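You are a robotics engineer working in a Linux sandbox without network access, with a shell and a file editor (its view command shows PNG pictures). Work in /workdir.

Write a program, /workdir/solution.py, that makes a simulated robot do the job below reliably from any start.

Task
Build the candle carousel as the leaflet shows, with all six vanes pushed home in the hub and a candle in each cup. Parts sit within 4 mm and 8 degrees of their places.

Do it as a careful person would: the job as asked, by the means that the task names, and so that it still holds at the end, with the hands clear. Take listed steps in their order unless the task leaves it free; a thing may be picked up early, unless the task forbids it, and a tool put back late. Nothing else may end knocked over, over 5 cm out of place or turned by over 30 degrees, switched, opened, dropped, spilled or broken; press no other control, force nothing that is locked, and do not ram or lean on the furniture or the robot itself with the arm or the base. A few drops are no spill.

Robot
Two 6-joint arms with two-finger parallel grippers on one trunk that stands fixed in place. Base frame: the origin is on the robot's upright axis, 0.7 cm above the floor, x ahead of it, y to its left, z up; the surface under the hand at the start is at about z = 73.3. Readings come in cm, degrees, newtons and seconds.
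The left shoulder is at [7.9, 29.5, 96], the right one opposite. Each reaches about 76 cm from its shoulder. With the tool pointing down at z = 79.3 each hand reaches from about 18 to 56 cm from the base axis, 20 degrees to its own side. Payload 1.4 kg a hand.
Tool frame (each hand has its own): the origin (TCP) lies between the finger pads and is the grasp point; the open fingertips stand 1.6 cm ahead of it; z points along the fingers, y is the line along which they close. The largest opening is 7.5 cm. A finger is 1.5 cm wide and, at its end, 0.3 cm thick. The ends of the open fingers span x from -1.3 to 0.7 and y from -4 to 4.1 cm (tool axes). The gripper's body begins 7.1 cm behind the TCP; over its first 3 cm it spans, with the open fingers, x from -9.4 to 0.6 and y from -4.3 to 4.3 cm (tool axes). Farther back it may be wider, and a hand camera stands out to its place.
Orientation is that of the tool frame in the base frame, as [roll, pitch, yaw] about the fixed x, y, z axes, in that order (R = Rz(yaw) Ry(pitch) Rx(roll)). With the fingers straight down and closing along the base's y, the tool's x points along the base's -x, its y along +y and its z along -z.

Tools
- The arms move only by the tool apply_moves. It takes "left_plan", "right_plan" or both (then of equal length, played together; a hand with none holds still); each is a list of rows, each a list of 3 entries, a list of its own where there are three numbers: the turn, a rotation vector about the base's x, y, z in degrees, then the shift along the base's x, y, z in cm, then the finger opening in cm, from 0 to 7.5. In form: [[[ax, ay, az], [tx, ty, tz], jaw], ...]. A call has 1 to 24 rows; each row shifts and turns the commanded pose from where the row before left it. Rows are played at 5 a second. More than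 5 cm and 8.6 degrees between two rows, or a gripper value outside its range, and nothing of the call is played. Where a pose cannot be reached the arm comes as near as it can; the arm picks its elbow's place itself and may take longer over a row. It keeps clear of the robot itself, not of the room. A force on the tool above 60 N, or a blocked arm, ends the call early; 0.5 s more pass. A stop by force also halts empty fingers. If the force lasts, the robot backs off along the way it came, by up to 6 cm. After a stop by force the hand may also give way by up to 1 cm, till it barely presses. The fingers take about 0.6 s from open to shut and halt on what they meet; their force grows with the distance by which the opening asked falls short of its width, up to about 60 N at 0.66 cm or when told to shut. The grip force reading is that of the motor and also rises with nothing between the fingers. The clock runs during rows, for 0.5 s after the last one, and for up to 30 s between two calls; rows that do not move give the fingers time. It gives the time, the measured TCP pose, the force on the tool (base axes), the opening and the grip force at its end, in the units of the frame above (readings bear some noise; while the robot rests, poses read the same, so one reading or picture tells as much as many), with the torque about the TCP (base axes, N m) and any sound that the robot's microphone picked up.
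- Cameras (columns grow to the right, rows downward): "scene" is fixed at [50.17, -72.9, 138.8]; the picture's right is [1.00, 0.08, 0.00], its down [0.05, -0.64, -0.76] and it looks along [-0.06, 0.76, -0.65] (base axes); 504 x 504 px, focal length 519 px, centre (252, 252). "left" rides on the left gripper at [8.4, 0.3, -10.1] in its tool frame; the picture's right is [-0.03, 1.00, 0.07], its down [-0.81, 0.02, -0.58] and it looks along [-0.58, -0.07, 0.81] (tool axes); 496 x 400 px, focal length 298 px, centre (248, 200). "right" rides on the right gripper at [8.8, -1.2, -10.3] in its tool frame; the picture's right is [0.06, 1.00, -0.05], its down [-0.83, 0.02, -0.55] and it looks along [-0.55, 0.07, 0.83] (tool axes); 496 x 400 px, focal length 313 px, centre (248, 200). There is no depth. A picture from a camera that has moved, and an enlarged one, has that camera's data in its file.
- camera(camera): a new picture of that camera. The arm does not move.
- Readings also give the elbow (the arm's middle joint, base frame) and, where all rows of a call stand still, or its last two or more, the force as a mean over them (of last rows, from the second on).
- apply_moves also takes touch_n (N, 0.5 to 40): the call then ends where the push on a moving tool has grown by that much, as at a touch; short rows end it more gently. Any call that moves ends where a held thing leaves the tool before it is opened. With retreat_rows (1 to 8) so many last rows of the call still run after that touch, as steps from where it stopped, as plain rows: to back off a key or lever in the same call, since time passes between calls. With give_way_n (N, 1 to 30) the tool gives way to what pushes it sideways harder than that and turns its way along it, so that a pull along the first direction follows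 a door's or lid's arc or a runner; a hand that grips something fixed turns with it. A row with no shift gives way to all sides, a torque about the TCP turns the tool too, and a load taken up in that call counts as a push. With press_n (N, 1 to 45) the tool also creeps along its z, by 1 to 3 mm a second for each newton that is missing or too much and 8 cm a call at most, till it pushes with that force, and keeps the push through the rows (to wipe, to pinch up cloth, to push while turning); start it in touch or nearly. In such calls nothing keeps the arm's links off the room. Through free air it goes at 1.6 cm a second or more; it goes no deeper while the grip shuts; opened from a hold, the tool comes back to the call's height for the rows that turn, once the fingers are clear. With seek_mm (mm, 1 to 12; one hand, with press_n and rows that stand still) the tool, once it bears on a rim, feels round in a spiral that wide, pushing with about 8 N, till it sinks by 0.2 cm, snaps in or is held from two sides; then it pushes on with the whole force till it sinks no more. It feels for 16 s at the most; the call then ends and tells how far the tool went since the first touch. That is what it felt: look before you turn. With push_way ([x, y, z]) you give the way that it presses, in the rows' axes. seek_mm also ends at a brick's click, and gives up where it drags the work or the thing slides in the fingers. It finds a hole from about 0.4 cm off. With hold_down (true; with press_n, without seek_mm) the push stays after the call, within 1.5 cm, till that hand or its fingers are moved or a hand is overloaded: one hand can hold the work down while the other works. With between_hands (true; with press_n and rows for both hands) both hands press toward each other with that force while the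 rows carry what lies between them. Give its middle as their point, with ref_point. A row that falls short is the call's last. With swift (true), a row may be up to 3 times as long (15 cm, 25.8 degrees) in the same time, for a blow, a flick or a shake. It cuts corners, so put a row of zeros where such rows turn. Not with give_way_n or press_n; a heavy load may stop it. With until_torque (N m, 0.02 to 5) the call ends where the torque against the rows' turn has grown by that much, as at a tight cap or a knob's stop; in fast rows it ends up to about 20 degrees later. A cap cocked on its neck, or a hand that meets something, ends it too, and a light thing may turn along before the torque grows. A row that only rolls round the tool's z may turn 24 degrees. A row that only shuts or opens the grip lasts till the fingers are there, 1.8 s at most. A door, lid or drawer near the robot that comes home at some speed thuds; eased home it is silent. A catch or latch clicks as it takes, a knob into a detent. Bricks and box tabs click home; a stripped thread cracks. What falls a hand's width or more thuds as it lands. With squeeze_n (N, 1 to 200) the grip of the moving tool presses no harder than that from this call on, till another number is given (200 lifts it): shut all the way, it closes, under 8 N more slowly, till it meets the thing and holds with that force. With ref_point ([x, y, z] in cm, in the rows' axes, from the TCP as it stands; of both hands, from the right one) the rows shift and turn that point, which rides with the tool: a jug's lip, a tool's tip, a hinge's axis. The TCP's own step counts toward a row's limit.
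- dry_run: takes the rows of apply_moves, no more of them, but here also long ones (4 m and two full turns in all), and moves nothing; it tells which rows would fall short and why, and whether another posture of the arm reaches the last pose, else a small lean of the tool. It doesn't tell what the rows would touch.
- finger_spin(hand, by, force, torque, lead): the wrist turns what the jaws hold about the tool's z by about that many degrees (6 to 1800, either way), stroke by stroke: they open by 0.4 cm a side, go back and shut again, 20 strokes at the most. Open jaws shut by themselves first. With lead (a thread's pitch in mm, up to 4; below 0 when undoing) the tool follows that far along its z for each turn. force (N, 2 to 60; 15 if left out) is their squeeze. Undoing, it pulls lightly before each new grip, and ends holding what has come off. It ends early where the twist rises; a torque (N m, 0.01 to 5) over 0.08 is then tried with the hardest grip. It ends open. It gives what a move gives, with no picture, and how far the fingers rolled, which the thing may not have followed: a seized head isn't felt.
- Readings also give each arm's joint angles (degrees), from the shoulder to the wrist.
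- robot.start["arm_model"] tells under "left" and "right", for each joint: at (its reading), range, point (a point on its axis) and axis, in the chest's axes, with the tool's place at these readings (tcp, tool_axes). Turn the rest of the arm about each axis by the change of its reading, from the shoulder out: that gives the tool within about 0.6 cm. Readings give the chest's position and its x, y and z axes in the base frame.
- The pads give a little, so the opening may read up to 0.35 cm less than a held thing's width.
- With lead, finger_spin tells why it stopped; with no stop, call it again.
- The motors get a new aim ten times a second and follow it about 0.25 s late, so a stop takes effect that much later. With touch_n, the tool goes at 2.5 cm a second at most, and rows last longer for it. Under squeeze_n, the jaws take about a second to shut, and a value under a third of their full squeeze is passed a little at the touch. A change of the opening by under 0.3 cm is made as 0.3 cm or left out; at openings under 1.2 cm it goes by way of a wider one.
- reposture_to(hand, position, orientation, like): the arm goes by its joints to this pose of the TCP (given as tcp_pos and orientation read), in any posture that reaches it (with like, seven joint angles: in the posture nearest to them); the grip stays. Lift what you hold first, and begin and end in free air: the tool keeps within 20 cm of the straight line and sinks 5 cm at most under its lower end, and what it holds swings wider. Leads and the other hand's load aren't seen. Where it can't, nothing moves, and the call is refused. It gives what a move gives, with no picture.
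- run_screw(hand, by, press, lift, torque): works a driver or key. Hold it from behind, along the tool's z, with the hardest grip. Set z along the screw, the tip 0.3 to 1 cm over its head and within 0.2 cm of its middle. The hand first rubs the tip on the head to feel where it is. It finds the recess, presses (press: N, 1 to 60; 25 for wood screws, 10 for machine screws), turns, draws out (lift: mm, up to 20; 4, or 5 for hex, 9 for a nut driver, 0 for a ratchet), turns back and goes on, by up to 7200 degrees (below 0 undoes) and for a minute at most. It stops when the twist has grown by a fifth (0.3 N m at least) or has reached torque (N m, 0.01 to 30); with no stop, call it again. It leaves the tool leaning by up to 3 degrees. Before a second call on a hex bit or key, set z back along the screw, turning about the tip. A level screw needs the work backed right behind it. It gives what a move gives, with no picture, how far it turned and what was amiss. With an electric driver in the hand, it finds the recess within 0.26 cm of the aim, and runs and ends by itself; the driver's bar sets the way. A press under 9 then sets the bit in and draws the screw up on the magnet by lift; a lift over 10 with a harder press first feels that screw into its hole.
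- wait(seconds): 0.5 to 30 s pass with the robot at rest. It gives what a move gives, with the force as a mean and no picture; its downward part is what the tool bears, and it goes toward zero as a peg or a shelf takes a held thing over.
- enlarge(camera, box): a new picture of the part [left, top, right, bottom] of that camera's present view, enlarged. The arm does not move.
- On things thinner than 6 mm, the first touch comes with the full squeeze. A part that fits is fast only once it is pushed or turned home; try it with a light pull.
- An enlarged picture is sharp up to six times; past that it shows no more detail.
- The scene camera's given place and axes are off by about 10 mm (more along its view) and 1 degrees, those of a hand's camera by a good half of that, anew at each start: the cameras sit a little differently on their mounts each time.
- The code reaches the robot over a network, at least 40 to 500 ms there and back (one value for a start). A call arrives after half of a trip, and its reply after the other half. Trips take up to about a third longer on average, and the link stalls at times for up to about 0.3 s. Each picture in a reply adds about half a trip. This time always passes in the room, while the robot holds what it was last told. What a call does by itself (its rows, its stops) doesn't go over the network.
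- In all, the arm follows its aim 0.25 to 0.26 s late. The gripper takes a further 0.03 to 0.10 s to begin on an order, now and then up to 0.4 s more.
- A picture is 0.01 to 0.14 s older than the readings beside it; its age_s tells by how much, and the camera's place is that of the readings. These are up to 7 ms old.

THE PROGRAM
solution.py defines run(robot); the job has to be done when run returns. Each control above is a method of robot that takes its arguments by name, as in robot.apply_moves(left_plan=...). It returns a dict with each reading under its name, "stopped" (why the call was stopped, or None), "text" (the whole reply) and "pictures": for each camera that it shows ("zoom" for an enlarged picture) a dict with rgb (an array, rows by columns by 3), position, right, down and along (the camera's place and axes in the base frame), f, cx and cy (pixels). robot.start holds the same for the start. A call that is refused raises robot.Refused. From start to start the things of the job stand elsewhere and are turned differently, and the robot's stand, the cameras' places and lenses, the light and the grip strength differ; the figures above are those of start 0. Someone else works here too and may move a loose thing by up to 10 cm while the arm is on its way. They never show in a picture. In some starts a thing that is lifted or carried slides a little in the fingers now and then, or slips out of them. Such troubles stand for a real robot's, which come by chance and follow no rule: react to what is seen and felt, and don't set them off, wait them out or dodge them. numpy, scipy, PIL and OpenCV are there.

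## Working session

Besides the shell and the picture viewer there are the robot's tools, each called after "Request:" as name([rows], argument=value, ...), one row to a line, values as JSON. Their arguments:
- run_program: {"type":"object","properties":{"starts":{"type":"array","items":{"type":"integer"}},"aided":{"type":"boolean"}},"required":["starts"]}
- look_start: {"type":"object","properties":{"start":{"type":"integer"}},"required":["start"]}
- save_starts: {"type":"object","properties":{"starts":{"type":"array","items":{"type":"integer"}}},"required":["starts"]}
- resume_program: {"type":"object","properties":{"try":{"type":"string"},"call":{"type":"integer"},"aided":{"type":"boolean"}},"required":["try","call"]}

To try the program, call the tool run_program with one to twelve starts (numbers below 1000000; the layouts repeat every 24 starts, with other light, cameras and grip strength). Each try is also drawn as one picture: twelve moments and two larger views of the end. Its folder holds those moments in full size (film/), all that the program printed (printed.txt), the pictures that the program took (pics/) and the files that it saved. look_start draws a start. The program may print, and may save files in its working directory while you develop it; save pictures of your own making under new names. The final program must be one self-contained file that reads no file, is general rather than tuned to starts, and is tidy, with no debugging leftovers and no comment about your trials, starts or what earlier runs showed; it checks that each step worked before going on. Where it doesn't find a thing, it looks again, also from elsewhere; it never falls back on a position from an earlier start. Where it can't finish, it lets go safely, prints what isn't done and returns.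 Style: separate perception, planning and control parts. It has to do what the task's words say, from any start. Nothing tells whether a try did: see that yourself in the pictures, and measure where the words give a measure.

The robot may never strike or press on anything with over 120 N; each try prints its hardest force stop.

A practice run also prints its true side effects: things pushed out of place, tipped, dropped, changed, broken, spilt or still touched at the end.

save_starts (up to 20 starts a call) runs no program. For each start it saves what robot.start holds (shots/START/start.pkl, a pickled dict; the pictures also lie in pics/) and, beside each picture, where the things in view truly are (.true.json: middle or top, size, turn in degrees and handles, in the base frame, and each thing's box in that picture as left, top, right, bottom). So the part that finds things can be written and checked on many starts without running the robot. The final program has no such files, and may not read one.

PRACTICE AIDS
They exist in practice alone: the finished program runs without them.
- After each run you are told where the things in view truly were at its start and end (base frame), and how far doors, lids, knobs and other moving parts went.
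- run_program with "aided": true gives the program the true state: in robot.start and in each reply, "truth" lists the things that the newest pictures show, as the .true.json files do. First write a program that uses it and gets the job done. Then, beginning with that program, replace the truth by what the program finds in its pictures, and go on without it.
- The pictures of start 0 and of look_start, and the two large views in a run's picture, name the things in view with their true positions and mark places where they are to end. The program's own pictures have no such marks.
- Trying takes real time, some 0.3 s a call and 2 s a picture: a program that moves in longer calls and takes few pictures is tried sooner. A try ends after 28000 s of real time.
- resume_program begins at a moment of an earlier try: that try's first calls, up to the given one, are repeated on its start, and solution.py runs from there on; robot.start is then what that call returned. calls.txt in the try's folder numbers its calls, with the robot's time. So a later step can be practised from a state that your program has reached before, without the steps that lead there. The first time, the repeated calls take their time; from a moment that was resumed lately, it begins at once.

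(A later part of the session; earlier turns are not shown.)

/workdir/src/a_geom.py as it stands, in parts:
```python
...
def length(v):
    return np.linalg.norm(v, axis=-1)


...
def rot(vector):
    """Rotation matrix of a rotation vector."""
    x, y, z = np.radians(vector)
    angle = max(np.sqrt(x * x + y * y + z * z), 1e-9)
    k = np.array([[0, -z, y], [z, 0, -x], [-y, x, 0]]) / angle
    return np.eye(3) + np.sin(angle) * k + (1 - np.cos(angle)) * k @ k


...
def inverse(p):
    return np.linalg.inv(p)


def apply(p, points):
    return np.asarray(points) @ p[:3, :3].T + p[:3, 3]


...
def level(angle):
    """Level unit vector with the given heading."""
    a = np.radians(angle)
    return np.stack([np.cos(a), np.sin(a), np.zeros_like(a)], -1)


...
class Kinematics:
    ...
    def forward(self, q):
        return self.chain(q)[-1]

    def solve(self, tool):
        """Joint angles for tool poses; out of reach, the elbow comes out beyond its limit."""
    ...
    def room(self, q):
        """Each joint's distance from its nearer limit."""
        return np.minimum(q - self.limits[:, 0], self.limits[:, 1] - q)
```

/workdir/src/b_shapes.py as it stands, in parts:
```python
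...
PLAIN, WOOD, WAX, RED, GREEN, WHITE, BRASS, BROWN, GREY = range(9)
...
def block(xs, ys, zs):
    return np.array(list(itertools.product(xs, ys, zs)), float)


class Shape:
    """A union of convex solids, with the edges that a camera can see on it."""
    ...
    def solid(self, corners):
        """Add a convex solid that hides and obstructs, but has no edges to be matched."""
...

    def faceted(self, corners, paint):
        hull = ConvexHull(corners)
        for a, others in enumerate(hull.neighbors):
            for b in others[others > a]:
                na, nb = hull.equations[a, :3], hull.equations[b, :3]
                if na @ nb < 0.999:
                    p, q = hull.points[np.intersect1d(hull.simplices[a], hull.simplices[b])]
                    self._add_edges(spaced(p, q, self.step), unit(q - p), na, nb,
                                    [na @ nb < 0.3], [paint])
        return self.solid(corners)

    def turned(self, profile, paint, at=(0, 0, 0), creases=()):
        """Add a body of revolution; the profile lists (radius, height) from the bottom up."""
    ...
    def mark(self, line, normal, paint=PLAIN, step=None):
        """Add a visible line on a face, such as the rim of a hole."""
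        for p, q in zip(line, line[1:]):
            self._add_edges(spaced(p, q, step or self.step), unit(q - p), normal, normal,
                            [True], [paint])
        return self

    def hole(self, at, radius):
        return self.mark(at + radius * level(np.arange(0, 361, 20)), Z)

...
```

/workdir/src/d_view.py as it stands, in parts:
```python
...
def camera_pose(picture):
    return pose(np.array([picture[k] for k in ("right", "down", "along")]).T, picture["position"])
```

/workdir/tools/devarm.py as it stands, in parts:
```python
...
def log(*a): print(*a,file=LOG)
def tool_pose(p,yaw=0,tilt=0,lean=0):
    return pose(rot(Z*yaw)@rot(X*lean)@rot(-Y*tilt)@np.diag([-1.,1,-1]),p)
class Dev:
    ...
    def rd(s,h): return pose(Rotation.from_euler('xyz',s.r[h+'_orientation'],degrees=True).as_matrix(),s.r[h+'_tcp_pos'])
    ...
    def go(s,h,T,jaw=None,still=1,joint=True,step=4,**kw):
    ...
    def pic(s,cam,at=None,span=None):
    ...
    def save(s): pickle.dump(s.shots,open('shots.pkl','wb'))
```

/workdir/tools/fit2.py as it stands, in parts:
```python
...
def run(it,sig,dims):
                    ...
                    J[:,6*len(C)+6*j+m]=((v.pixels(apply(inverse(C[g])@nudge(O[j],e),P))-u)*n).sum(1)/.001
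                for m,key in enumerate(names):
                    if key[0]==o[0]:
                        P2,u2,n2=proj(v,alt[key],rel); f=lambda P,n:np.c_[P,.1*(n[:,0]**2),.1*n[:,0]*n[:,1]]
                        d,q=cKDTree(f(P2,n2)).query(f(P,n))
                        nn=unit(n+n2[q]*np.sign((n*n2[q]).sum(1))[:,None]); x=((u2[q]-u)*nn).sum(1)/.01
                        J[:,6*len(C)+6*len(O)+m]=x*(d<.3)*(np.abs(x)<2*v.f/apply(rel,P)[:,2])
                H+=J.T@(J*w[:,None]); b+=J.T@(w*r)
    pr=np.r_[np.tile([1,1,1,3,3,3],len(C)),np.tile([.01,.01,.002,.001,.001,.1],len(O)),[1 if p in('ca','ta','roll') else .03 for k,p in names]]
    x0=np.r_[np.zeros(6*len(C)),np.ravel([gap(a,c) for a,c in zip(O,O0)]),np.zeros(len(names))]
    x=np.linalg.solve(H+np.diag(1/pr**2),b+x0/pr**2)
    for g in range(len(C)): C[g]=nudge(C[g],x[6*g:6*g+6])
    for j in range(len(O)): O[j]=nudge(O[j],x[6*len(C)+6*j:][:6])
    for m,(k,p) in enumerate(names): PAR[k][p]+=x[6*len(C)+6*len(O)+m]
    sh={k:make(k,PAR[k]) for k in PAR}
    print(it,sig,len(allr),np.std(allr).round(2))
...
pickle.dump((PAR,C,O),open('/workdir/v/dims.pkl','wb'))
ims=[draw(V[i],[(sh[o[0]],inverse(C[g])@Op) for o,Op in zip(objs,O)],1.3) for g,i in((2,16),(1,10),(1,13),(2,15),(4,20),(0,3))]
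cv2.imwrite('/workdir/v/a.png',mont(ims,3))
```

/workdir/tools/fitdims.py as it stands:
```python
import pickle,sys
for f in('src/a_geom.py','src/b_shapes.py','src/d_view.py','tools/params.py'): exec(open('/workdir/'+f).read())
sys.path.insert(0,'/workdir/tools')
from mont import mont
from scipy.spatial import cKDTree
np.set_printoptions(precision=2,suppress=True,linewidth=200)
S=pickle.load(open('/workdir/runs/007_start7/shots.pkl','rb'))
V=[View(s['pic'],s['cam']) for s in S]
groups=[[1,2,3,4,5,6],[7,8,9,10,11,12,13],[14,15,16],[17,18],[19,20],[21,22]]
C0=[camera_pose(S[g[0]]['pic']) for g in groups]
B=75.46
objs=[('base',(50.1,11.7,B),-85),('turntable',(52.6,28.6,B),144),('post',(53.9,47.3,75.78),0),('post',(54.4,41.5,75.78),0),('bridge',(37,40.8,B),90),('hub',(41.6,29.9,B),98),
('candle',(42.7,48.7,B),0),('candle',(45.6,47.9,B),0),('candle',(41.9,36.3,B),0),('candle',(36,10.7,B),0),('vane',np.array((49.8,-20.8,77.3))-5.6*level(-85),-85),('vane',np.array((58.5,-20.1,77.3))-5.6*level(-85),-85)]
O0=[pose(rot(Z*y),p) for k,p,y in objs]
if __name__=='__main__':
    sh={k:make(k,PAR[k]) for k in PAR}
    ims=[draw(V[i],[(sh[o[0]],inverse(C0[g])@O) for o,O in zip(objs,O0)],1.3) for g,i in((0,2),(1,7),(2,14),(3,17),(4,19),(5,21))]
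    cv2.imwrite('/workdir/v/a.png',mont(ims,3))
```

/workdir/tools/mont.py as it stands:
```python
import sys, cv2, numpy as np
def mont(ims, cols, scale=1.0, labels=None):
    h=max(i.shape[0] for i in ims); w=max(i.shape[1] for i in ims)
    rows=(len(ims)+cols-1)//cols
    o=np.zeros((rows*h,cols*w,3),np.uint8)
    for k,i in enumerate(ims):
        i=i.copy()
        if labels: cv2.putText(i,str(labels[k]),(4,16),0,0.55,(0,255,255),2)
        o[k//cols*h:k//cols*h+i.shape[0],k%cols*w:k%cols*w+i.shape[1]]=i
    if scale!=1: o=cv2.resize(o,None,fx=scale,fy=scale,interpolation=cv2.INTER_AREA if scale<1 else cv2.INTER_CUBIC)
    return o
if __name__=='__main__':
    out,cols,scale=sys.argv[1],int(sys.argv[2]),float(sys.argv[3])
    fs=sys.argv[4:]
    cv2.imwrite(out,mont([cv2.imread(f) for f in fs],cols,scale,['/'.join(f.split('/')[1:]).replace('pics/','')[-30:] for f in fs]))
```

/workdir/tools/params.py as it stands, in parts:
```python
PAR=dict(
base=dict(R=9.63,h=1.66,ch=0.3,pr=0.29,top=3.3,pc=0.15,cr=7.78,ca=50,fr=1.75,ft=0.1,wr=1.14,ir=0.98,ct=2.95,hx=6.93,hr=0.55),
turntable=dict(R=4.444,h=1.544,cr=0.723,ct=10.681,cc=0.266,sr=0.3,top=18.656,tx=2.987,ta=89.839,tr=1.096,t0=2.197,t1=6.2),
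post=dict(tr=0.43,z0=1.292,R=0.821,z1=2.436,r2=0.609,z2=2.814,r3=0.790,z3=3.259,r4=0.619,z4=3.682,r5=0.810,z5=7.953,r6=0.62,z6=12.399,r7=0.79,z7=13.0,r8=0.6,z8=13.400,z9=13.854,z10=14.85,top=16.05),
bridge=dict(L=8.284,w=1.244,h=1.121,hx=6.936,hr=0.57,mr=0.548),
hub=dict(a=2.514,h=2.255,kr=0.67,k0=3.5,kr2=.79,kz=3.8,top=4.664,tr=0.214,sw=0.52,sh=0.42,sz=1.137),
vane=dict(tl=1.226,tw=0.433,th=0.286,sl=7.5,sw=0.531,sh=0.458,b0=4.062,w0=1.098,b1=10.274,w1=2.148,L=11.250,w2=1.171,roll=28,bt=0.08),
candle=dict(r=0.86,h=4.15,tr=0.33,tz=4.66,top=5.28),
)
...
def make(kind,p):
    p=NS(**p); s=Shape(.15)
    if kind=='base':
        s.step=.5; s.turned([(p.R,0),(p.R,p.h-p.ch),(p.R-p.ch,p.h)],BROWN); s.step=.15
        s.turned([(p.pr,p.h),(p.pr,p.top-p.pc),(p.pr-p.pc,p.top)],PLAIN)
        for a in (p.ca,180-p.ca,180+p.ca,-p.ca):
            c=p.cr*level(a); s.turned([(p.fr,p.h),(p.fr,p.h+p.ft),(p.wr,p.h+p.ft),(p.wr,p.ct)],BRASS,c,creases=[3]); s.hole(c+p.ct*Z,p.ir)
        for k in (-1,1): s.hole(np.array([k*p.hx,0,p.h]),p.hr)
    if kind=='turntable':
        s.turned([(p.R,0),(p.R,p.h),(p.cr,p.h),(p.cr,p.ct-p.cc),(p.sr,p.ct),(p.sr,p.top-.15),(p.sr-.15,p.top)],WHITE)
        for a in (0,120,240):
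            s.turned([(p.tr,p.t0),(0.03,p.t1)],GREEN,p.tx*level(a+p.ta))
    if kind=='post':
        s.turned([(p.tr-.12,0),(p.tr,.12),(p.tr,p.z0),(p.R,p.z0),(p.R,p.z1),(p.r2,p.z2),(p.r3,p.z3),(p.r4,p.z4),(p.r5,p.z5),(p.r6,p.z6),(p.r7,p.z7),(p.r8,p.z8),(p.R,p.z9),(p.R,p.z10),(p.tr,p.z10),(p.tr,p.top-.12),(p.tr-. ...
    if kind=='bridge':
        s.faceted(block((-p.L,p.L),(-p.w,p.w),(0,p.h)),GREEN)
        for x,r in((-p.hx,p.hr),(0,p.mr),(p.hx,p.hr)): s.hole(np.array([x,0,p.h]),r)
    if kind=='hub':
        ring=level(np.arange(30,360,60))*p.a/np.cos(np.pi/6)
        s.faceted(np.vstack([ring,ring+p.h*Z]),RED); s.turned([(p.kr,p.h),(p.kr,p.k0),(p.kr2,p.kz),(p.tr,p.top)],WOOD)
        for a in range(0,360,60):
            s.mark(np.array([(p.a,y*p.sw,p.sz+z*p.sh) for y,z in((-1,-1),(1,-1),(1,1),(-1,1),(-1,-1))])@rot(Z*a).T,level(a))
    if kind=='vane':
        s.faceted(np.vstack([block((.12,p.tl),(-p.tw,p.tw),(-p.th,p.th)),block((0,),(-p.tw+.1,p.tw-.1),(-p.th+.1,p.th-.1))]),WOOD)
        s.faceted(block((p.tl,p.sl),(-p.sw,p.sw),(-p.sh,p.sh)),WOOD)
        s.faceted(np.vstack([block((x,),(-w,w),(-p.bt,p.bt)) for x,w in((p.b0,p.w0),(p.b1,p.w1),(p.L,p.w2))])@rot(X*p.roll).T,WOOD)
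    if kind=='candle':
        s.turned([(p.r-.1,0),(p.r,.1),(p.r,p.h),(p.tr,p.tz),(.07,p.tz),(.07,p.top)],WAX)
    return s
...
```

View /workdir/v/a.png

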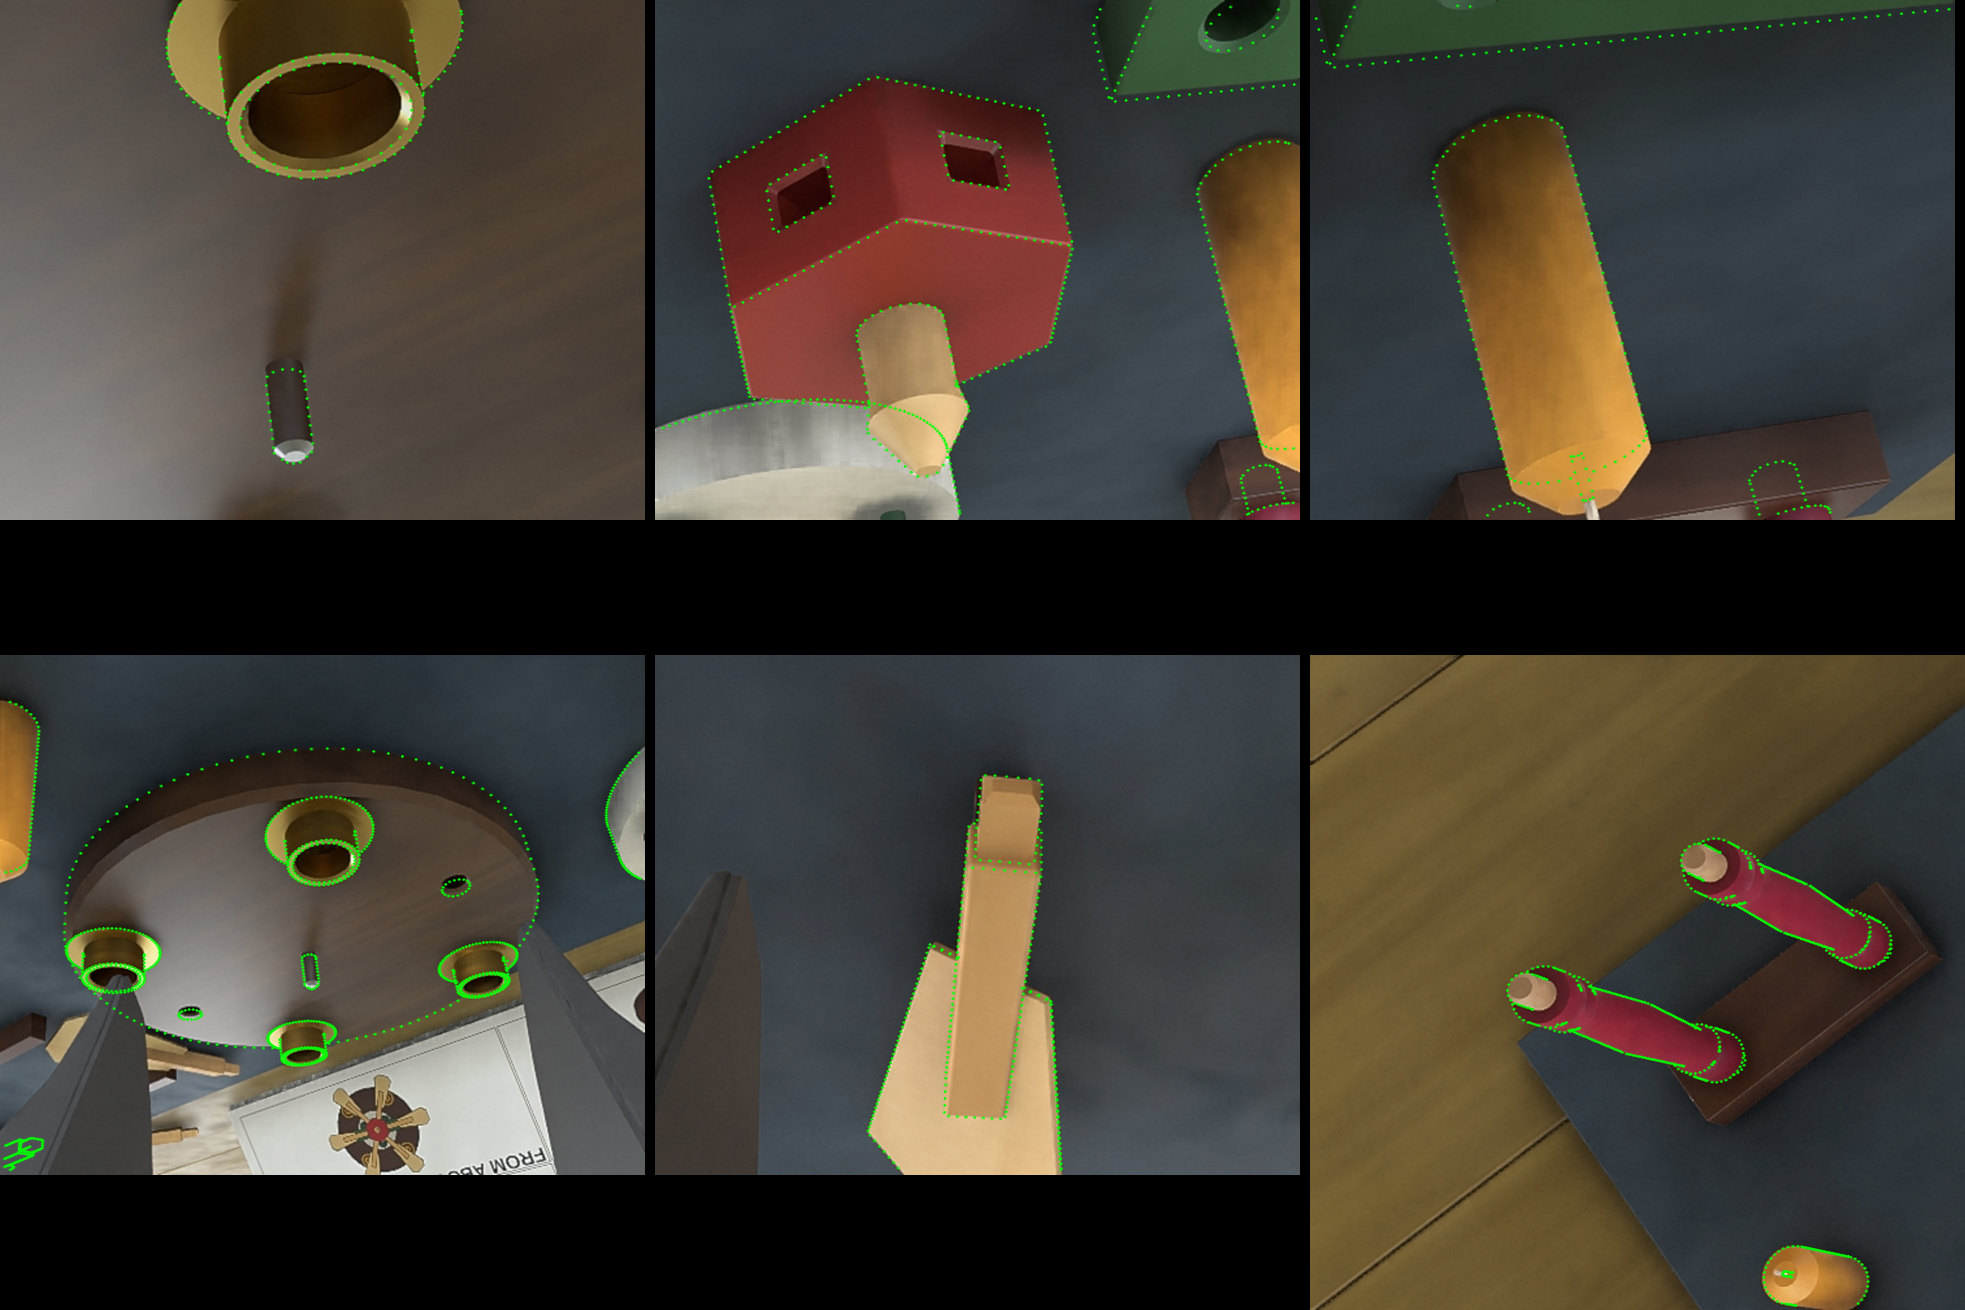

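```bash
cd /workdir && python3 - <<'E'
s=open('tools/params.py').read()
s=s.replace("candle=dict(r=0.86,h=4.15,tr=0.33,tz=4.66,top=5.28)","candle=dict(r=0.87,h=4.7,tr=0.36,tz=5.29,top=5.95)")
s=s.replace("h=1.66,ch=0.3,","h=1.66,ch=0.25,").replace("ft=0.1,wr=1.14,ir=0.98,ct=2.95,hx=6.93,hr=0.55","ft=0.22,wr=1.14,ir=0.9,ct=3.05,hx=6.93,hr=0.45,d=.1,fb=1.2")
s=s.replace("s.hole(c+p.ct*Z,p.ir)","s.hole(c+(p.ct-p.d)*Z,p.ir)").replace("np.array([k*p.hx,0,p.h])","np.array([k*p.hx,0,p.h-p.d])").replace("[(p.fr,p.h),(p.fr,p.h+p.ft)","[(p.fr,p.h+p.ft-.05),(p.fr,p.h+p.ft)")
s=s.replace("hr=0.57,mr=0.548","hr=0.455,mr=0.38").replace("np.array([x,0,p.h])","np.array([x,0,p.h-.1-.05*(x==0)])")
s=s.replace("sw=0.52,sh=0.42","sw=0.43,sh=0.3").replace("(p.a,y*p.sw","(p.a-.09,y*p.sw")
s=s.replace("@rot(X*p.roll).T,WOOD)","@rot(X*p.roll).T,WOOD,False)")
s=s.replace("(p.sr-.15,p.top)],WHITE)","(p.sr-.15,p.top)],WHITE,creases=[1,2])").replace("(p.tr-.12,p.top)],RED)","(p.tr-.12,p.top)],RED,creases=[14])")
open('tools/params.py','w').write(s)
s=open('src/b_shapes.py').read()
s=s.replace("def faceted(self, corners, paint):","def faceted(self, corners, paint, creases=True):").replace("[na @ nb < 0.3]","[creases and na @ nb < 0.3]")
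open('src/b_shapes.py','w').write(s)
E
sed -i 's/((2,16),(1,10),(1,13),(2,15),(4,20),(0,3))/((2,16),(1,11),(1,12),(2,15),(5,22),(0,4))/; s/np.tile(\[.01,.01,.002,.001,.001,.1\]/np.tile([.02,.02,.0003,.001,.001,.3]/; s/mont(ims,3)/mont(ims,3,.8)/' tools/fit2.py; python3 tools/fit2.py | tail -14
```

```text
12 0.2 12832 0.48
base=dict(R=9.612,h=1.731,ch=0.208,pr=0.295,top=3.299,pc=0.143,cr=7.800,ca=50.042,fr=1.741,ft=0.236,wr=1.138,ir=0.882,ct=3.072,hx=6.933,hr=0.438,d=0.078,fb=1.200),
turntable=dict(R=4.446,h=1.510,cr=0.722,ct=10.792,cc=0.394,sr=0.282,top=18.654,tx=2.987,ta=89.834,tr=1.095,t0=2.178,t1=6.447),
post=dict(tr=0.452,z0=1.277,R=0.821,z1=2.407,r2=0.605,z2=2.780,r3=0.790,z3=3.246,r4=0.615,z4=3.607,r5=0.806,z5=7.927,r6=0.659,z6=12.407,r7=0.819,z7=12.949,r8=0.648,z8=13.398,z9=13.909,z10=14.715,top=15.969),
bridge=dict(L=8.271,w=1.246,h=1.177,hx=6.938,hr=0.453,mr=0.341),
hub=dict(a=2.509,h=2.266,kr=0.683,k0=3.434,kr2=0.783,kz=3.828,top=4.661,tr=0.240,sw=0.427,sh=0.295,sz=1.123),
vane=dict(tl=1.226,tw=0.424,th=0.305,sl=7.509,sw=0.534,sh=0.467,b0=4.077,w0=1.082,b1=10.275,w1=2.135,L=11.242,w2=1.165,roll=27.055,bt=0.055),
candle=dict(r=0.876,h=4.793,tr=0.447,tz=5.234,top=6.139),
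[-0.29 -0.67  0.45 -0.48 -0.85  0.84]
[ 0.16  1.1  -0.14  2.4   2.85 -0.55]
[ 0.74  1.1   0.07  2.7   2.07 -0.56]
[-0.46 -0.68  0.23 -0.69 -0.25  0.84]
[-0.72  0.16  0.22 -0.39  0.26  0.36]
[ 0.76 -0.03  0.3  -0.04 -0.08  0.78]
```

View /workdir/v/a.png

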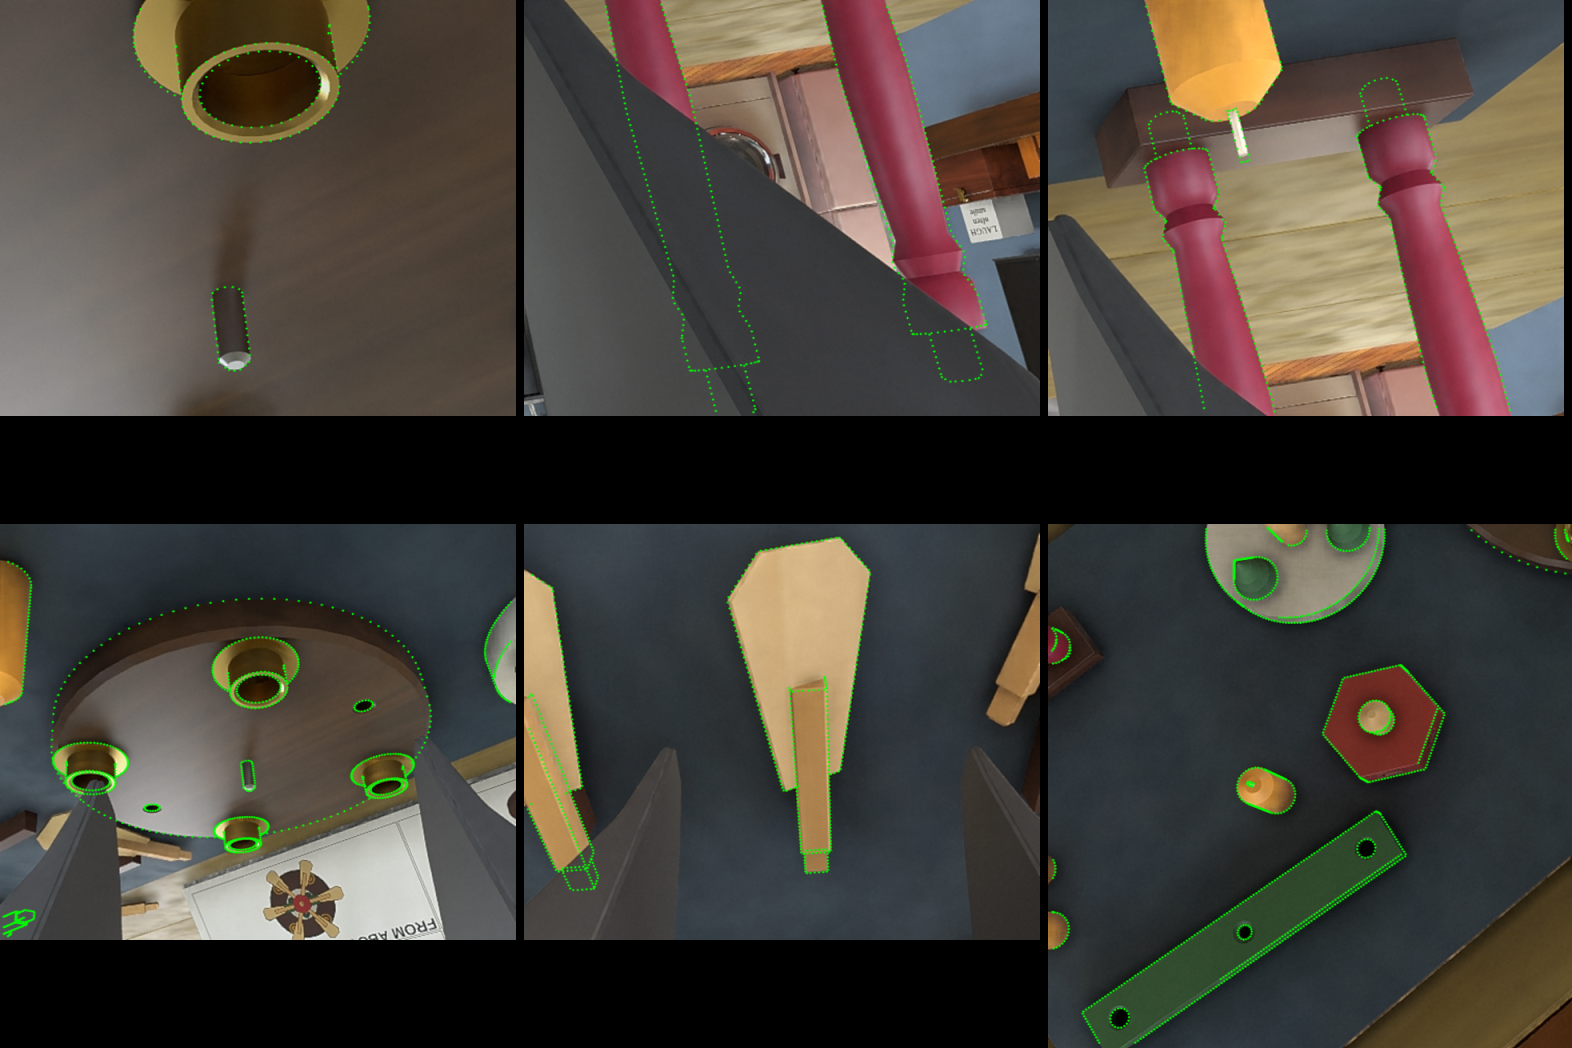

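```bash
cd /workdir && cat > src/c_kit.py <<'E'
# The kit at unit size. Every part's z is up as it is built in; a vane's x runs from its tenon.
PLATE_TOP, PIN_TOP, CUP_TOP, CUP_FLOOR = 1.72, 3.3, 3.07, 1.97
CUPS = block((-5.01, 5.01), (-5.98, 5.98), (0,))
POST_SPACING = 6.935
POST_SHOULDERS, POST_TOP = (1.26, 14.75), 16.05
SHAFT_TOP = 18.66
BRIDGE_THICKNESS = 1.15
HUB_FLAT, HUB_THICKNESS = 2.5, 2.26
TENON = 1.225
BOARD_THICKNESS = 0.85
BOARD_SPAN = np.array([(-40.4, -17.9), (40.4, 12.0)])


def board_shape():
    shape = Shape().solid(block(*BOARD_SPAN.T, (-BOARD_THICKNESS, 0)))
    shape.solid(block((-36.6, -27.9), (5.3, 8.3), (0, 1.56)))
    for x, y in itertools.product((17.1, 31.0), (-11.7, -3.0, 5.7)):
        shape.solid(block((x - 2.8, x + 2.8), (y - 0.42, y + 0.42), (0, 1.38)))
    return shape


def base_shape():
    shape = Shape(1.0).turned([(9.61, 0), (9.61, 1.5), (9.4, PLATE_TOP)], BROWN)
    shape.step = 0.3
    shape.turned([(0.29, PLATE_TOP), (0.29, 3.15), (0.15, PIN_TOP)], PLAIN)
    for cup in CUPS:
        shape.turned([(1.74, 1.92), (1.74, 1.97), (1.138, 1.97), (1.138, CUP_TOP)], BRASS, cup, [3])
        shape.hole(cup + (CUP_TOP - 0.08) * Z, 0.882)
    for x in (-POST_SPACING, POST_SPACING):
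        shape.hole((x, 0, PLATE_TOP - 0.07), 0.44)
    return shape


def turntable_shape():
    shape = Shape(0.3).turned([(4.445, 0), (4.445, 1.51)], WHITE, creases=[1])
    shape.turned([(0.72, 1.51), (0.72, 10.4), (0.28, 10.79)], WOOD)
    shape.turned([(0.282, 10.79), (0.282, 18.5), (0.14, SHAFT_TOP)], BRASS)
    for angle in (90, 210, 330):
        shape.turned([(1.095, 2.18), (0.03, 6.44)], GREEN, 2.987 * level(angle))
    return shape


def candle_shape():
    return Shape(0.15).turned([(0.77, 0), (0.87, 0.1), (0.87, 4.79), (0.42, 5.25)], WAX)


def post_shape():
    low, high = POST_SHOULDERS
    shape = Shape(0.25).turned(
        [(0.82, low), (0.82, 2.41), (0.605, 2.78), (0.79, 3.25), (0.615, 3.61), (0.806, 7.93),
         (0.65, 12.41), (0.81, 12.95), (0.64, 13.4), (0.82, 13.9), (0.82, high)], RED)
    shape.step = 0.15
    shape.turned([(0.32, 0), (0.44, 0.12), (0.44, low)], WOOD)
    return shape.turned([(0.44, high), (0.44, POST_TOP - 0.12), (0.32, POST_TOP)], WOOD)


def bridge_shape():
    shape = Shape().faceted(block((-8.28, 8.28), (-1.245, 1.245), (0, BRIDGE_THICKNESS)), GREEN)
    for x in (-POST_SPACING, POST_SPACING):
        shape.hole((x, 0, BRIDGE_THICKNESS - 0.08), 0.453)
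    return shape.hole((0, 0, BRIDGE_THICKNESS - 0.13), 0.341)


def hub_shape():
    ring = level(np.arange(30, 360, 60)) * HUB_FLAT / np.cos(np.pi / 6)
    shape = Shape(0.15).faceted(np.vstack([ring, ring + HUB_THICKNESS * Z]), RED)
    shape.turned([(0.683, HUB_THICKNESS), (0.683, 3.43), (0.783, 3.83), (0.24, 4.66)], WOOD)
    socket = block((HUB_FLAT - 0.08,), (-0.427, 0.427), (-0.295, 0.295))[[0, 1, 3, 2, 0]]
    for angle in range(0, 360, 60):
        shape.mark((socket + HUB_THICKNESS / 2 * Z) @ rot(angle * Z).T, level(angle))
    return shape


def vane_shape():
    shape = Shape(0.2).faceted(np.vstack([block((0,), (-0.32, 0.32), (-0.2, 0.2)), block(
        (0.12, TENON), (-0.42, 0.42), (-0.295, 0.295))]), WOOD)
    shape.faceted(block((TENON, 7.51), (-0.53, 0.53), (-0.46, 0.46)), WOOD)
    blade = np.vstack([block((x,), (-w, w), (-0.06, 0.06))
                       for x, w in ((4.08, 1.08), (10.275, 2.135), (11.24, 1.165))])
    return shape.faceted(blade @ rot(27 * X).T, WOOD, creases=False)


SHAPES = {"board": board_shape(), "base": base_shape(), "turntable": turntable_shape(),
          "candle": candle_shape(), "post": post_shape(), "bridge": bridge_shape(),
          "hub": hub_shape(), "vane": vane_shape()}


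E
cat > /tmp/exp.py <<'E'
def run(robot):
    D=Dev(robot); rng=np.random.default_rng(1)
    M={h:inverse(D.rd(h))@camera_pose(robot.start['pictures'][h]) for h in D.K}
    park={'left':tool_pose((28,50,100),45,20),'right':tool_pose((28,-45,100),-45,20)}
    for h in park: D.go(h,park[h])
    D.pic('scene')
    th={}
    for t in D.shots[-1]['truth']: th.setdefault(t['name'].split()[-1],[]).append(t)
    if 'base' in th: base=np.array(th['base'][0]['centre'])
    elif 'board' in th: base=np.array(th['board'][0]['centre'])+[2.9,0,1]
    else: base=np.array(th['turntable'][0]['centre'])+[-4,-17,-8]
    tall=np.array([t['centre'][:2] for t in th['post']+th['turntable']])
    hand=np.array([[0,4,2],[0,-4,2],[0,0,2],[9,6,-7],[9,-6,-7],[0,7,-7],[0,-7,-7],[11,0,-9],[4,5,-3],[4,-5,-3],[4,0,-3]])
    def clear(T):
        P=apply(T,hand)
        return P[:,2].min()>83 and P[:,0].min()>17 and P[:,0].max()<base[0]+12 and not ((length(P[:,None,:2]-tall).min(1)<7)&(P[:,2]<98)).any()
    def full(h):
        r=robot.enlarge(camera=h,box=[0,0,496,400]); p=r['pictures']['zoom']
        D.shots.append(dict(cam=h,pic=p,T={k:D.rd(k) for k in D.K},read={k:v for k,v in D.r.items() if k not in('pictures','text','truth')},truth=r.get('truth'),hist={k:D.hist[k][-3:] for k in D.K},C=dict(D.C)))
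    for h in D.K:
        K=D.K[h]; n=0; sg=1 if h=='left' else -1
        while n<20:
            T=tool_pose((rng.uniform(25,58),base[1]+sg*rng.uniform(-5,25),rng.uniform(85,102)),rng.uniform(-130,130),rng.uniform(-10,45),rng.uniform(-30,30))
            q=K.solve(T); v=apply(inverse(T@M[h]),base)
            if K.room(q).min()<7 or q[1]<-15 or q[2]>140 or not(15<v[2]<36 and abs(v[0]/v[2])<.3 and -.45<v[1]/v[2]<-.1): continue
            q0=K.solve(D.C[h])
            if not all(clear(K.forward(q0+(q-q0)*u)) for u in np.linspace(0,1,15)): continue
            if n==19 and not all(clear(K.forward(q+(K.solve(park[h])-q)*u)) for u in np.linspace(0,1,15)): continue
            D.go(h,T,jaw=[7.5,7.5,4,7.5,1.3][n%5],still=2); full(h); n+=1
        D.go(h,park[h],jaw=7.5)
    D.save()
    D.go('right',tool_pose(base+[-16,-14,15],30,10),jaw=0)
    D.go('right',tool_pose(base+[-5.5,-0.5,10],30,15),jaw=0)
    D.go('right',tool_pose(base+[-5.5,-0.5,2.4],30,15),jaw=0,joint=False)
    D.pic('right')
    for k in range(1,5): D.go('right',tool_pose(base+[-5.5,-0.5+2.5*k,2.4],30,15),jaw=0,joint=False); D.pic('right')
    log([t for t in D.shots[-1]['truth'] if 'base' in t['name']],base)
E
cat src/a_geom.py src/d_view.py tools/devarm.py /tmp/exp.py > solution.py
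```

```text
(no output)
```

Request:
run_program(starts=[7,4,10], aided=true)

```text
start 7: the simulator could not run this start; take another

start 4: the simulator could not run this start; take another

start 10: the simulator could not run this start; take another
```

```bash
cd /workdir; for s in 7 4 10; do tail -n 7 runs/008_start$s/log.txt; grep -c . runs/008_start$s/log.txt; grep -v '\[\]$' runs/008_start$s/log.txt | head -3; stat -c '%w %y' runs/008_start$s/log.txt; done
```

```text
left [ 28.  50. 100.] q [ 42.1   -3.31 103.09  60.25   0.99  -2.72] lag [ 0.26 -0.39  0.13 -0.73  0.27  0.55] F [3.2, 1.7, 2.3] w 7.5 []
right [ 28. -45. 100.] q [-33.65  -9.84 108.8   61.41  -3.86  10.68] lag [ 0.12 -0.65  0.57 -0.66 -0.99  0.91] F [4.2, -0.8, 3.8] w 7.5 []
2
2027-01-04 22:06:03.179287607 +0000 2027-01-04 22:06:06.698628871 +0000
left [ 28.  50. 100.] q [ 42.12  -3.24 103.07  60.2    0.98  -2.7 ] lag [-0.02 -1.13  0.6  -0.38 -0.11  0.47] F [4.4, 2.9, 3.0] w 7.49 []
right [ 28. -45. 100.] q [-33.59  -9.88 108.87  61.37  -3.88  10.74] lag [-0.21 -0.92  1.02 -1.07 -0.29 -0.64] F [4.0, -1.6, 2.3] w 7.49 []
2
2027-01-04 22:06:16.115288152 +0000 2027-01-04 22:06:19.979288315 +0000
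left [ 28.  50. 100.] q [ 42.09  -3.28 103.07  60.24   0.99  -2.73] lag [ 0.58 -0.82  0.69 -0.66  0.44 -0.85] F [4.9, 2.2, 2.7] w 7.5 []
right [ 28. -45. 100.] q [-33.64  -9.84 108.82  61.38  -3.86  10.69] lag [-0.3  -0.91  1.1  -1.08 -0.7   0.89] F [3.0, -1.2, 2.2] w 7.5 []
2
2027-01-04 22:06:08.271287821 +0000 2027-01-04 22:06:11.623507674 +0000
```

```bash
cd /workdir && ps aux | grep -c python
cat > tools/watchdog.py <<'E'
import os as _os, threading as _th, time as _time, faulthandler as _fh
def _watch(limit):
    _time.sleep(limit); _fh.dump_traceback(open('watchdog.txt','w')); _os._exit(3)
_th.Thread(target=_watch,args=(WATCH,),daemon=True).start()
E
python3 - <<'E'
s=open('/tmp/exp.py').read()
s=s.replace("        while n<20:\n","        for _ in range(40000):\n            if n>=20: break\n").replace("P[:,0].min()>17","P[:,0].min()>14")
s=s.replace("(28,50,100),45,20","(30,50,101),40,15").replace("(28,-45,100),-45,20","(30,-45,101),-40,15")
open('/tmp/exp.py','w').write(s)
E
(echo "WATCH=500"; cat tools/watchdog.py src/a_geom.py src/d_view.py tools/devarm.py /tmp/exp.py) > solution.py
cat > /tmp/fake.py <<'E'
import pickle,json,os,sys
os.chdir('/tmp')
exec(open('/workdir/solution.py').read())
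class R:
    def __init__(s,n):
        s.start=pickle.load(open(f'/workdir/shots/{n}/start.pkl','rb')); s.start['truth']=json.load(open(f'/workdir/shots/{n}/pics/000_scene.true.json'))['things']; s.n=0
        s.start['pictures']['zoom']=s.start['pictures']['left']
    def __getattr__(s,k):
        s.n+=k=='enlarge'
        return lambda **kw: s.start
for n in (7,4,10):
    r=R(n); t=time.time(); run(r); print(r.n,time.time()-t)
E
timeout 200 python3 /tmp/fake.py
```

```text
2
40 0.5687544345855713
40 0.6141822338104248
40 0.543339729309082
```

Request:
run_program(starts=[7,4,10], aided=true)

```text
start 7: the program ran to its end; ended at 167 s after 95 calls; force stops 0; side effects: none; picture: runs/009_start7/film.png
truly, at the start (base frame, cm): carousel turntable middle [52.6, 28.6, 84.8], turned 144.0 degrees; carousel post middle [53.9, 47.3, 83.8], turned -117.0 degrees; carousel post middle [54.4, 41.5, 83.8], turned -165.0 degrees; carousel bridge middle [37.0, 40.8, 76.0], turned 90.0 degrees; vane hub middle [41.6, 29.9, 77.8], turned 98.0 degrees; carousel vane middle [40.4, -6.6, 77.4], turned 14.0 degrees; carousel vane middle [54.9, -1.5, 76.1], turned -164.0 degrees; carousel vane middle [66.5, -15.5, 75.4], turned -121.0 degrees; carousel vane middle [42.3, -26.5, 76.2], turned -101.0 degrees; carousel vane middle [49.8, -20.8, 77.3], turned -85.0 degrees; carousel vane middle [58.5, -20.1, 77.3], turned -85.0 degrees; carousel candle middle [42.7, 48.7, 78.1], turned -122.0 degrees; carousel candle middle [45.6, 47.9, 78.1], turned 171.0 degrees; carousel candle middle [41.9, 36.3, 78.1], turned 167.0 degrees; carousel candle middle [36.0, 10.7, 78.1], turned -119.0 degrees; carousel project board middle [47.2, 11.4, 75.9],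 turned -85.0 degrees
truly, at the end (base frame, cm): carousel turntable middle [52.6, 28.6, 84.8], turned 144.0 degrees; carousel post middle [53.9, 47.3, 83.8], turned -117.0 degrees; carousel post middle [54.4, 41.5, 83.8], turned -165.0 degrees; carousel bridge middle [37.0, 40.8, 76.0], turned 90.0 degrees; vane hub middle [41.6, 29.9, 77.8], turned 98.0 degrees; carousel vane middle [40.4, -6.6, 77.4], turned 14.0 degrees; carousel vane middle [54.9, -1.5, 76.1], turned -164.0 degrees; carousel vane middle [66.5, -15.5, 75.4], turned -121.0 degrees; carousel vane middle [42.3, -26.5, 76.2], turned -101.0 degrees; carousel vane middle [49.8, -20.8, 77.3], turned -85.0 degrees; carousel vane middle [58.5, -20.1, 77.3], turned -85.0 degrees; carousel candle middle [42.7, 48.7, 78.1], turned -122.0 degrees; carousel candle middle [45.6, 47.9, 78.1], turned 171.0 degrees; carousel candle middle [41.9, 36.3, 78.1], turned 167.0 degrees; carousel candle middle [36.0, 10.7, 78.1], turned -119.0 degrees; carousel project board middle [47.2, 11.4, 75.9], turned -85.0 degrees

start 4: the program ran to its end; ended at 173 s after 93 calls; force stops 0; side effects: none; picture: runs/009_start4/film.png
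truly, at the start (base frame, cm): carousel turntable middle [47.9, 32.4, 83.6], turned 91.0 degrees; carousel post middle [49.1, 49.2, 82.6], turned 50.0 degrees; carousel post middle [49.7, 43.5, 82.6], turned -118.0 degrees; carousel bridge middle [32.6, 15.8, 74.9], turned 91.0 degrees; vane hub middle [38.5, 26.0, 76.7], turned -50.0 degrees; carousel vane middle [31.2, -4.9, 74.9], turned 72.0 degrees; carousel vane middle [45.5, -4.3, 76.2], turned -84.0 degrees; carousel vane middle [57.6, -4.8, 75.5], turned -18.0 degrees; carousel vane middle [38.5, -24.3, 75.0], turned 36.0 degrees; carousel vane middle [47.1, -17.9, 76.2], turned -84.0 degrees; carousel vane middle [58.7, -16.0, 75.0], turned 112.0 degrees; carousel candle middle [50.6, 54.3, 77.0], turned 78.0 degrees; carousel candle middle [55.9, 48.2, 76.1], turned 13.0 degrees; carousel candle middle [24.1, 40.1, 76.1], turned 105.0 degrees; carousel candle middle [42.3, 40.5, 77.0], turned -3.0 degrees; carousel project board middle [43.5, 13.7, 74.7], turned -84.0 degrees
truly, at the end (base frame, cm): carousel turntable middle [47.9, 32.4, 83.6], turned 91.0 degrees; carousel post middle [49.1, 49.2, 82.6], turned 50.0 degrees; carousel post middle [49.7, 43.5, 82.6], turned -118.0 degrees; carousel bridge middle [32.6, 15.8, 74.9], turned 91.0 degrees; vane hub middle [38.5, 26.0, 76.7], turned -50.0 degrees; carousel vane middle [31.2, -4.9, 74.9], turned 72.0 degrees; carousel vane middle [45.5, -4.3, 76.2], turned -84.0 degrees; carousel vane middle [57.6, -4.8, 75.5], turned -18.0 degrees; carousel vane middle [47.1, -17.9, 76.2], turned -84.0 degrees; carousel vane middle [58.7, -16.0, 75.0], turned 112.0 degrees; carousel candle middle [50.6, 54.3, 77.0], turned 78.0 degrees; carousel candle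 middle [55.9, 48.2, 76.1], turned 13.0 degrees; carousel candle middle [24.1, 40.1, 76.1], turned 105.0 degrees; carousel candle middle [42.3, 40.5, 77.0], turned -3.0 degrees; carousel project board middle [43.5, 13.7, 74.7], turned -84.0 degrees; carousel base middle [46.3, 14.0, 76.0], turned -84.0 degrees

start 10: the program ran to its end; ended at 182 s after 97 calls; force stops 0; side effects: none; picture: runs/009_start10/film.png
truly, at the start (base frame, cm): carousel turntable middle [55.8, 18.5, 84.6], turned 74.0 degrees; carousel post middle [61.7, 36.7, 83.6], turned -116.0 degrees; carousel post middle [61.2, 30.8, 83.6], turned -103.0 degrees; carousel bridge middle [34.7, 14.2, 75.5], turned -79.0 degrees; vane hub middle [47.6, 16.9, 77.4], turned -171.0 degrees; carousel vane middle [38.4, -16.7, 76.8], turned -95.0 degrees; carousel vane middle [31.7, -9.6, 74.8], turned -90.0 degrees; carousel vane middle [54.5, -22.9, 75.5], turned -27.0 degrees; carousel vane middle [34.7, -30.5, 75.5], turned 115.0 degrees; carousel vane middle [46.1, -31.7, 76.8], turned -95.0 degrees; carousel vane middle [56.6, -35.2, 75.5], turned 4.0 degrees; carousel candle middle [48.3, 36.2, 77.7], turned 149.0 degrees; carousel candle middle [61.0, 26.8, 77.7], turned -39.0 degrees; carousel candle middle [40.1, 26.3, 77.7], turned 162.0 degrees; carousel candle middle [56.3, 41.3, 77.7], turned 122.0 degrees
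truly, at the end (base frame, cm): carousel turntable middle [56.0, 18.7, 84.6], turned 74.0 degrees; carousel post middle [61.7, 36.7, 83.6], turned -116.0 degrees; carousel post middle [61.2, 30.8, 83.6], turned -103.0 degrees; carousel bridge middle [34.7, 14.2, 75.5], turned -79.0 degrees; vane hub middle [47.6, 16.9, 77.4], turned -171.0 degrees; carousel vane middle [38.4, -16.7, 76.8], turned -95.0 degrees; carousel vane middle [31.7, -9.6, 74.8], turned -90.0 degrees; carousel vane middle [54.5, -22.9, 75.5], turned -27.0 degrees; carousel vane middle [34.7, -30.5, 75.5], turned 115.0 degrees; carousel vane middle [46.1, -31.7, 76.8], turned -95.0 degrees; carousel vane middle [56.6, -35.2, 75.5], turned 4.0 degrees; carousel candle middle [48.3, 36.2, 77.7], turned 149.0 degrees; carousel candle middle [61.0, 26.8, 77.7], turned -39.0 degrees; carousel candle middle [40.1, 26.3, 77.7], turned 162.0 degrees; carousel candle middle [56.3, 41.3, 77.7], turned 122.0 degrees; carousel project board middle [48.8, 1.5, 75.3], turned -95.0 degrees
```

```bash
cd /workdir; for s in 7 4 10; do tail -n 6 runs/009_start$s/log.txt; grep -c . runs/009_start$s/log.txt; grep -v '\[\]$' runs/009_start$s/log.txt | head -3; stat -c '%w %y' runs/009_start$s/log.txt; done
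```

```text
UNREACHABLE right [43.1 11.1 79.2] [47.94 88.75 -0.86 77.8  -4.57 17.36]
UNREACHABLE right [43.1 13.6 79.2] [ 49.62  98.78 -20.82  87.87  -4.98  19.  ]
UNREACHABLE right [43.1 16.1 79.2] [ 51.19 105.26 -33.55  94.26  -5.37  20.53]
UNREACHABLE right [43.1 18.6 79.2] [ 52.66 110.62 -44.04  99.53  -5.72  21.96]
UNREACHABLE right [43.1 21.1 79.2] [ 54.03 115.39 -53.36 104.22  -6.05  23.3 ]
[] [48.6 11.6 76.8]
52
UNREACHABLE right [43.1 11.1 86.8] [ 47.94  89.51 -18.91  95.1   -4.57  17.36]
UNREACHABLE right [43.1 11.1 79.2] [47.94 88.75 -0.86 77.8  -4.57 17.36]
UNREACHABLE right [43.1 13.6 79.2] [ 49.62  98.78 -20.82  87.87  -4.98  19.  ]
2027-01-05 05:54:27.440472997 +0000 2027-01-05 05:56:35.792478411 +0000
UNREACHABLE right [38.4 14.9 78. ] [54.21 89.34  0.64 76.29 -6.09 23.48]
UNREACHABLE right [38.4 17.4 78. ] [ 55.67 100.41 -21.51  87.52  -6.44  24.91]
UNREACHABLE right [38.4 19.9 78. ] [ 57.03 107.23 -34.99  94.34  -6.76  26.24]
UNREACHABLE right [38.4 22.4 78. ] [ 58.3  112.8  -45.99  99.92  -7.05  27.48]
UNREACHABLE right [38.4 24.9 78. ] [ 59.48 117.72 -55.7  104.85  -7.32  28.64]
[] [43.9 15.4 75.6]
52
UNREACHABLE right [38.4 14.9 85.6] [ 54.21  89.76 -16.84  93.35  -6.09  23.48]
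UNREACHABLE right [38.4 14.9 78. ] [54.21 89.34  0.64 76.29 -6.09 23.48]
UNREACHABLE right [38.4 17.4 78. ] [ 55.67 100.41 -21.51  87.52  -6.44  24.91]
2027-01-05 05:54:30.416473123 +0000 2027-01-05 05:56:38.348478519 +0000
right [46.3  1.  79. ] q [37.56 58.47 60.09 46.56 -1.95  7.3 ] lag [ 0.06  1.69 -0.5  -0.53 -0.46  0.17] F [0.4, 0.2, 1.7] w 0.0 []
right [46.3  3.5 79. ] q [39.73 63.5  50.34 51.37 -2.51  9.4 ] lag [ 0.16  2.11 -2.02  1.42 -0.59  0.51] F [-7.7, -7.6, -0.7] w 0.0 []
right [46.3  6.  79. ] q [41.77 70.71 36.12 58.47 -3.03 11.38] lag [ 0.43  1.34 -0.72  0.62 -0.62  0.58] F [-7.9, -8.3, 0.6] w 0.0 []
UNREACHABLE right [46.3  8.5 79. ] [43.69 91.25 -5.37 79.53 -3.51 13.24]
UNREACHABLE right [46.3 11.  79. ] [ 45.49  99.67 -22.09  87.95  -3.96  14.99]
[] [51.8  1.5 76.6]
52
UNREACHABLE right [46.3  8.5 79. ] [43.69 91.25 -5.37 79.53 -3.51 13.24]
UNREACHABLE right [46.3 11.  79. ] [ 45.49  99.67 -22.09  87.95  -3.96  14.99]
[] [51.8  1.5 76.6]
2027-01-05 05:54:26.152472943 +0000 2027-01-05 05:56:42.468478693 +0000
```

```bash
cd /workdir && python3 tools/mont.py v/a.png 3 .8 $(ls runs/009_start10/pics/*.png | tail -n 5 | head -3); ls runs/009_start10/film; python3 tools/mont.py v/b.png 2 1 runs/009_start10/pics/000_scene.png  $(ls runs/009_start10/film/*.png | sed -n 12p)
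```

```text
00_0s.png
01_5s.png
02_27s.png
03_39s.png
04_54s.png
05_70s.png
06_93s.png
07_106s.png
08_126s.png
09_141s.png
10_169s.png
11_182s.png
```

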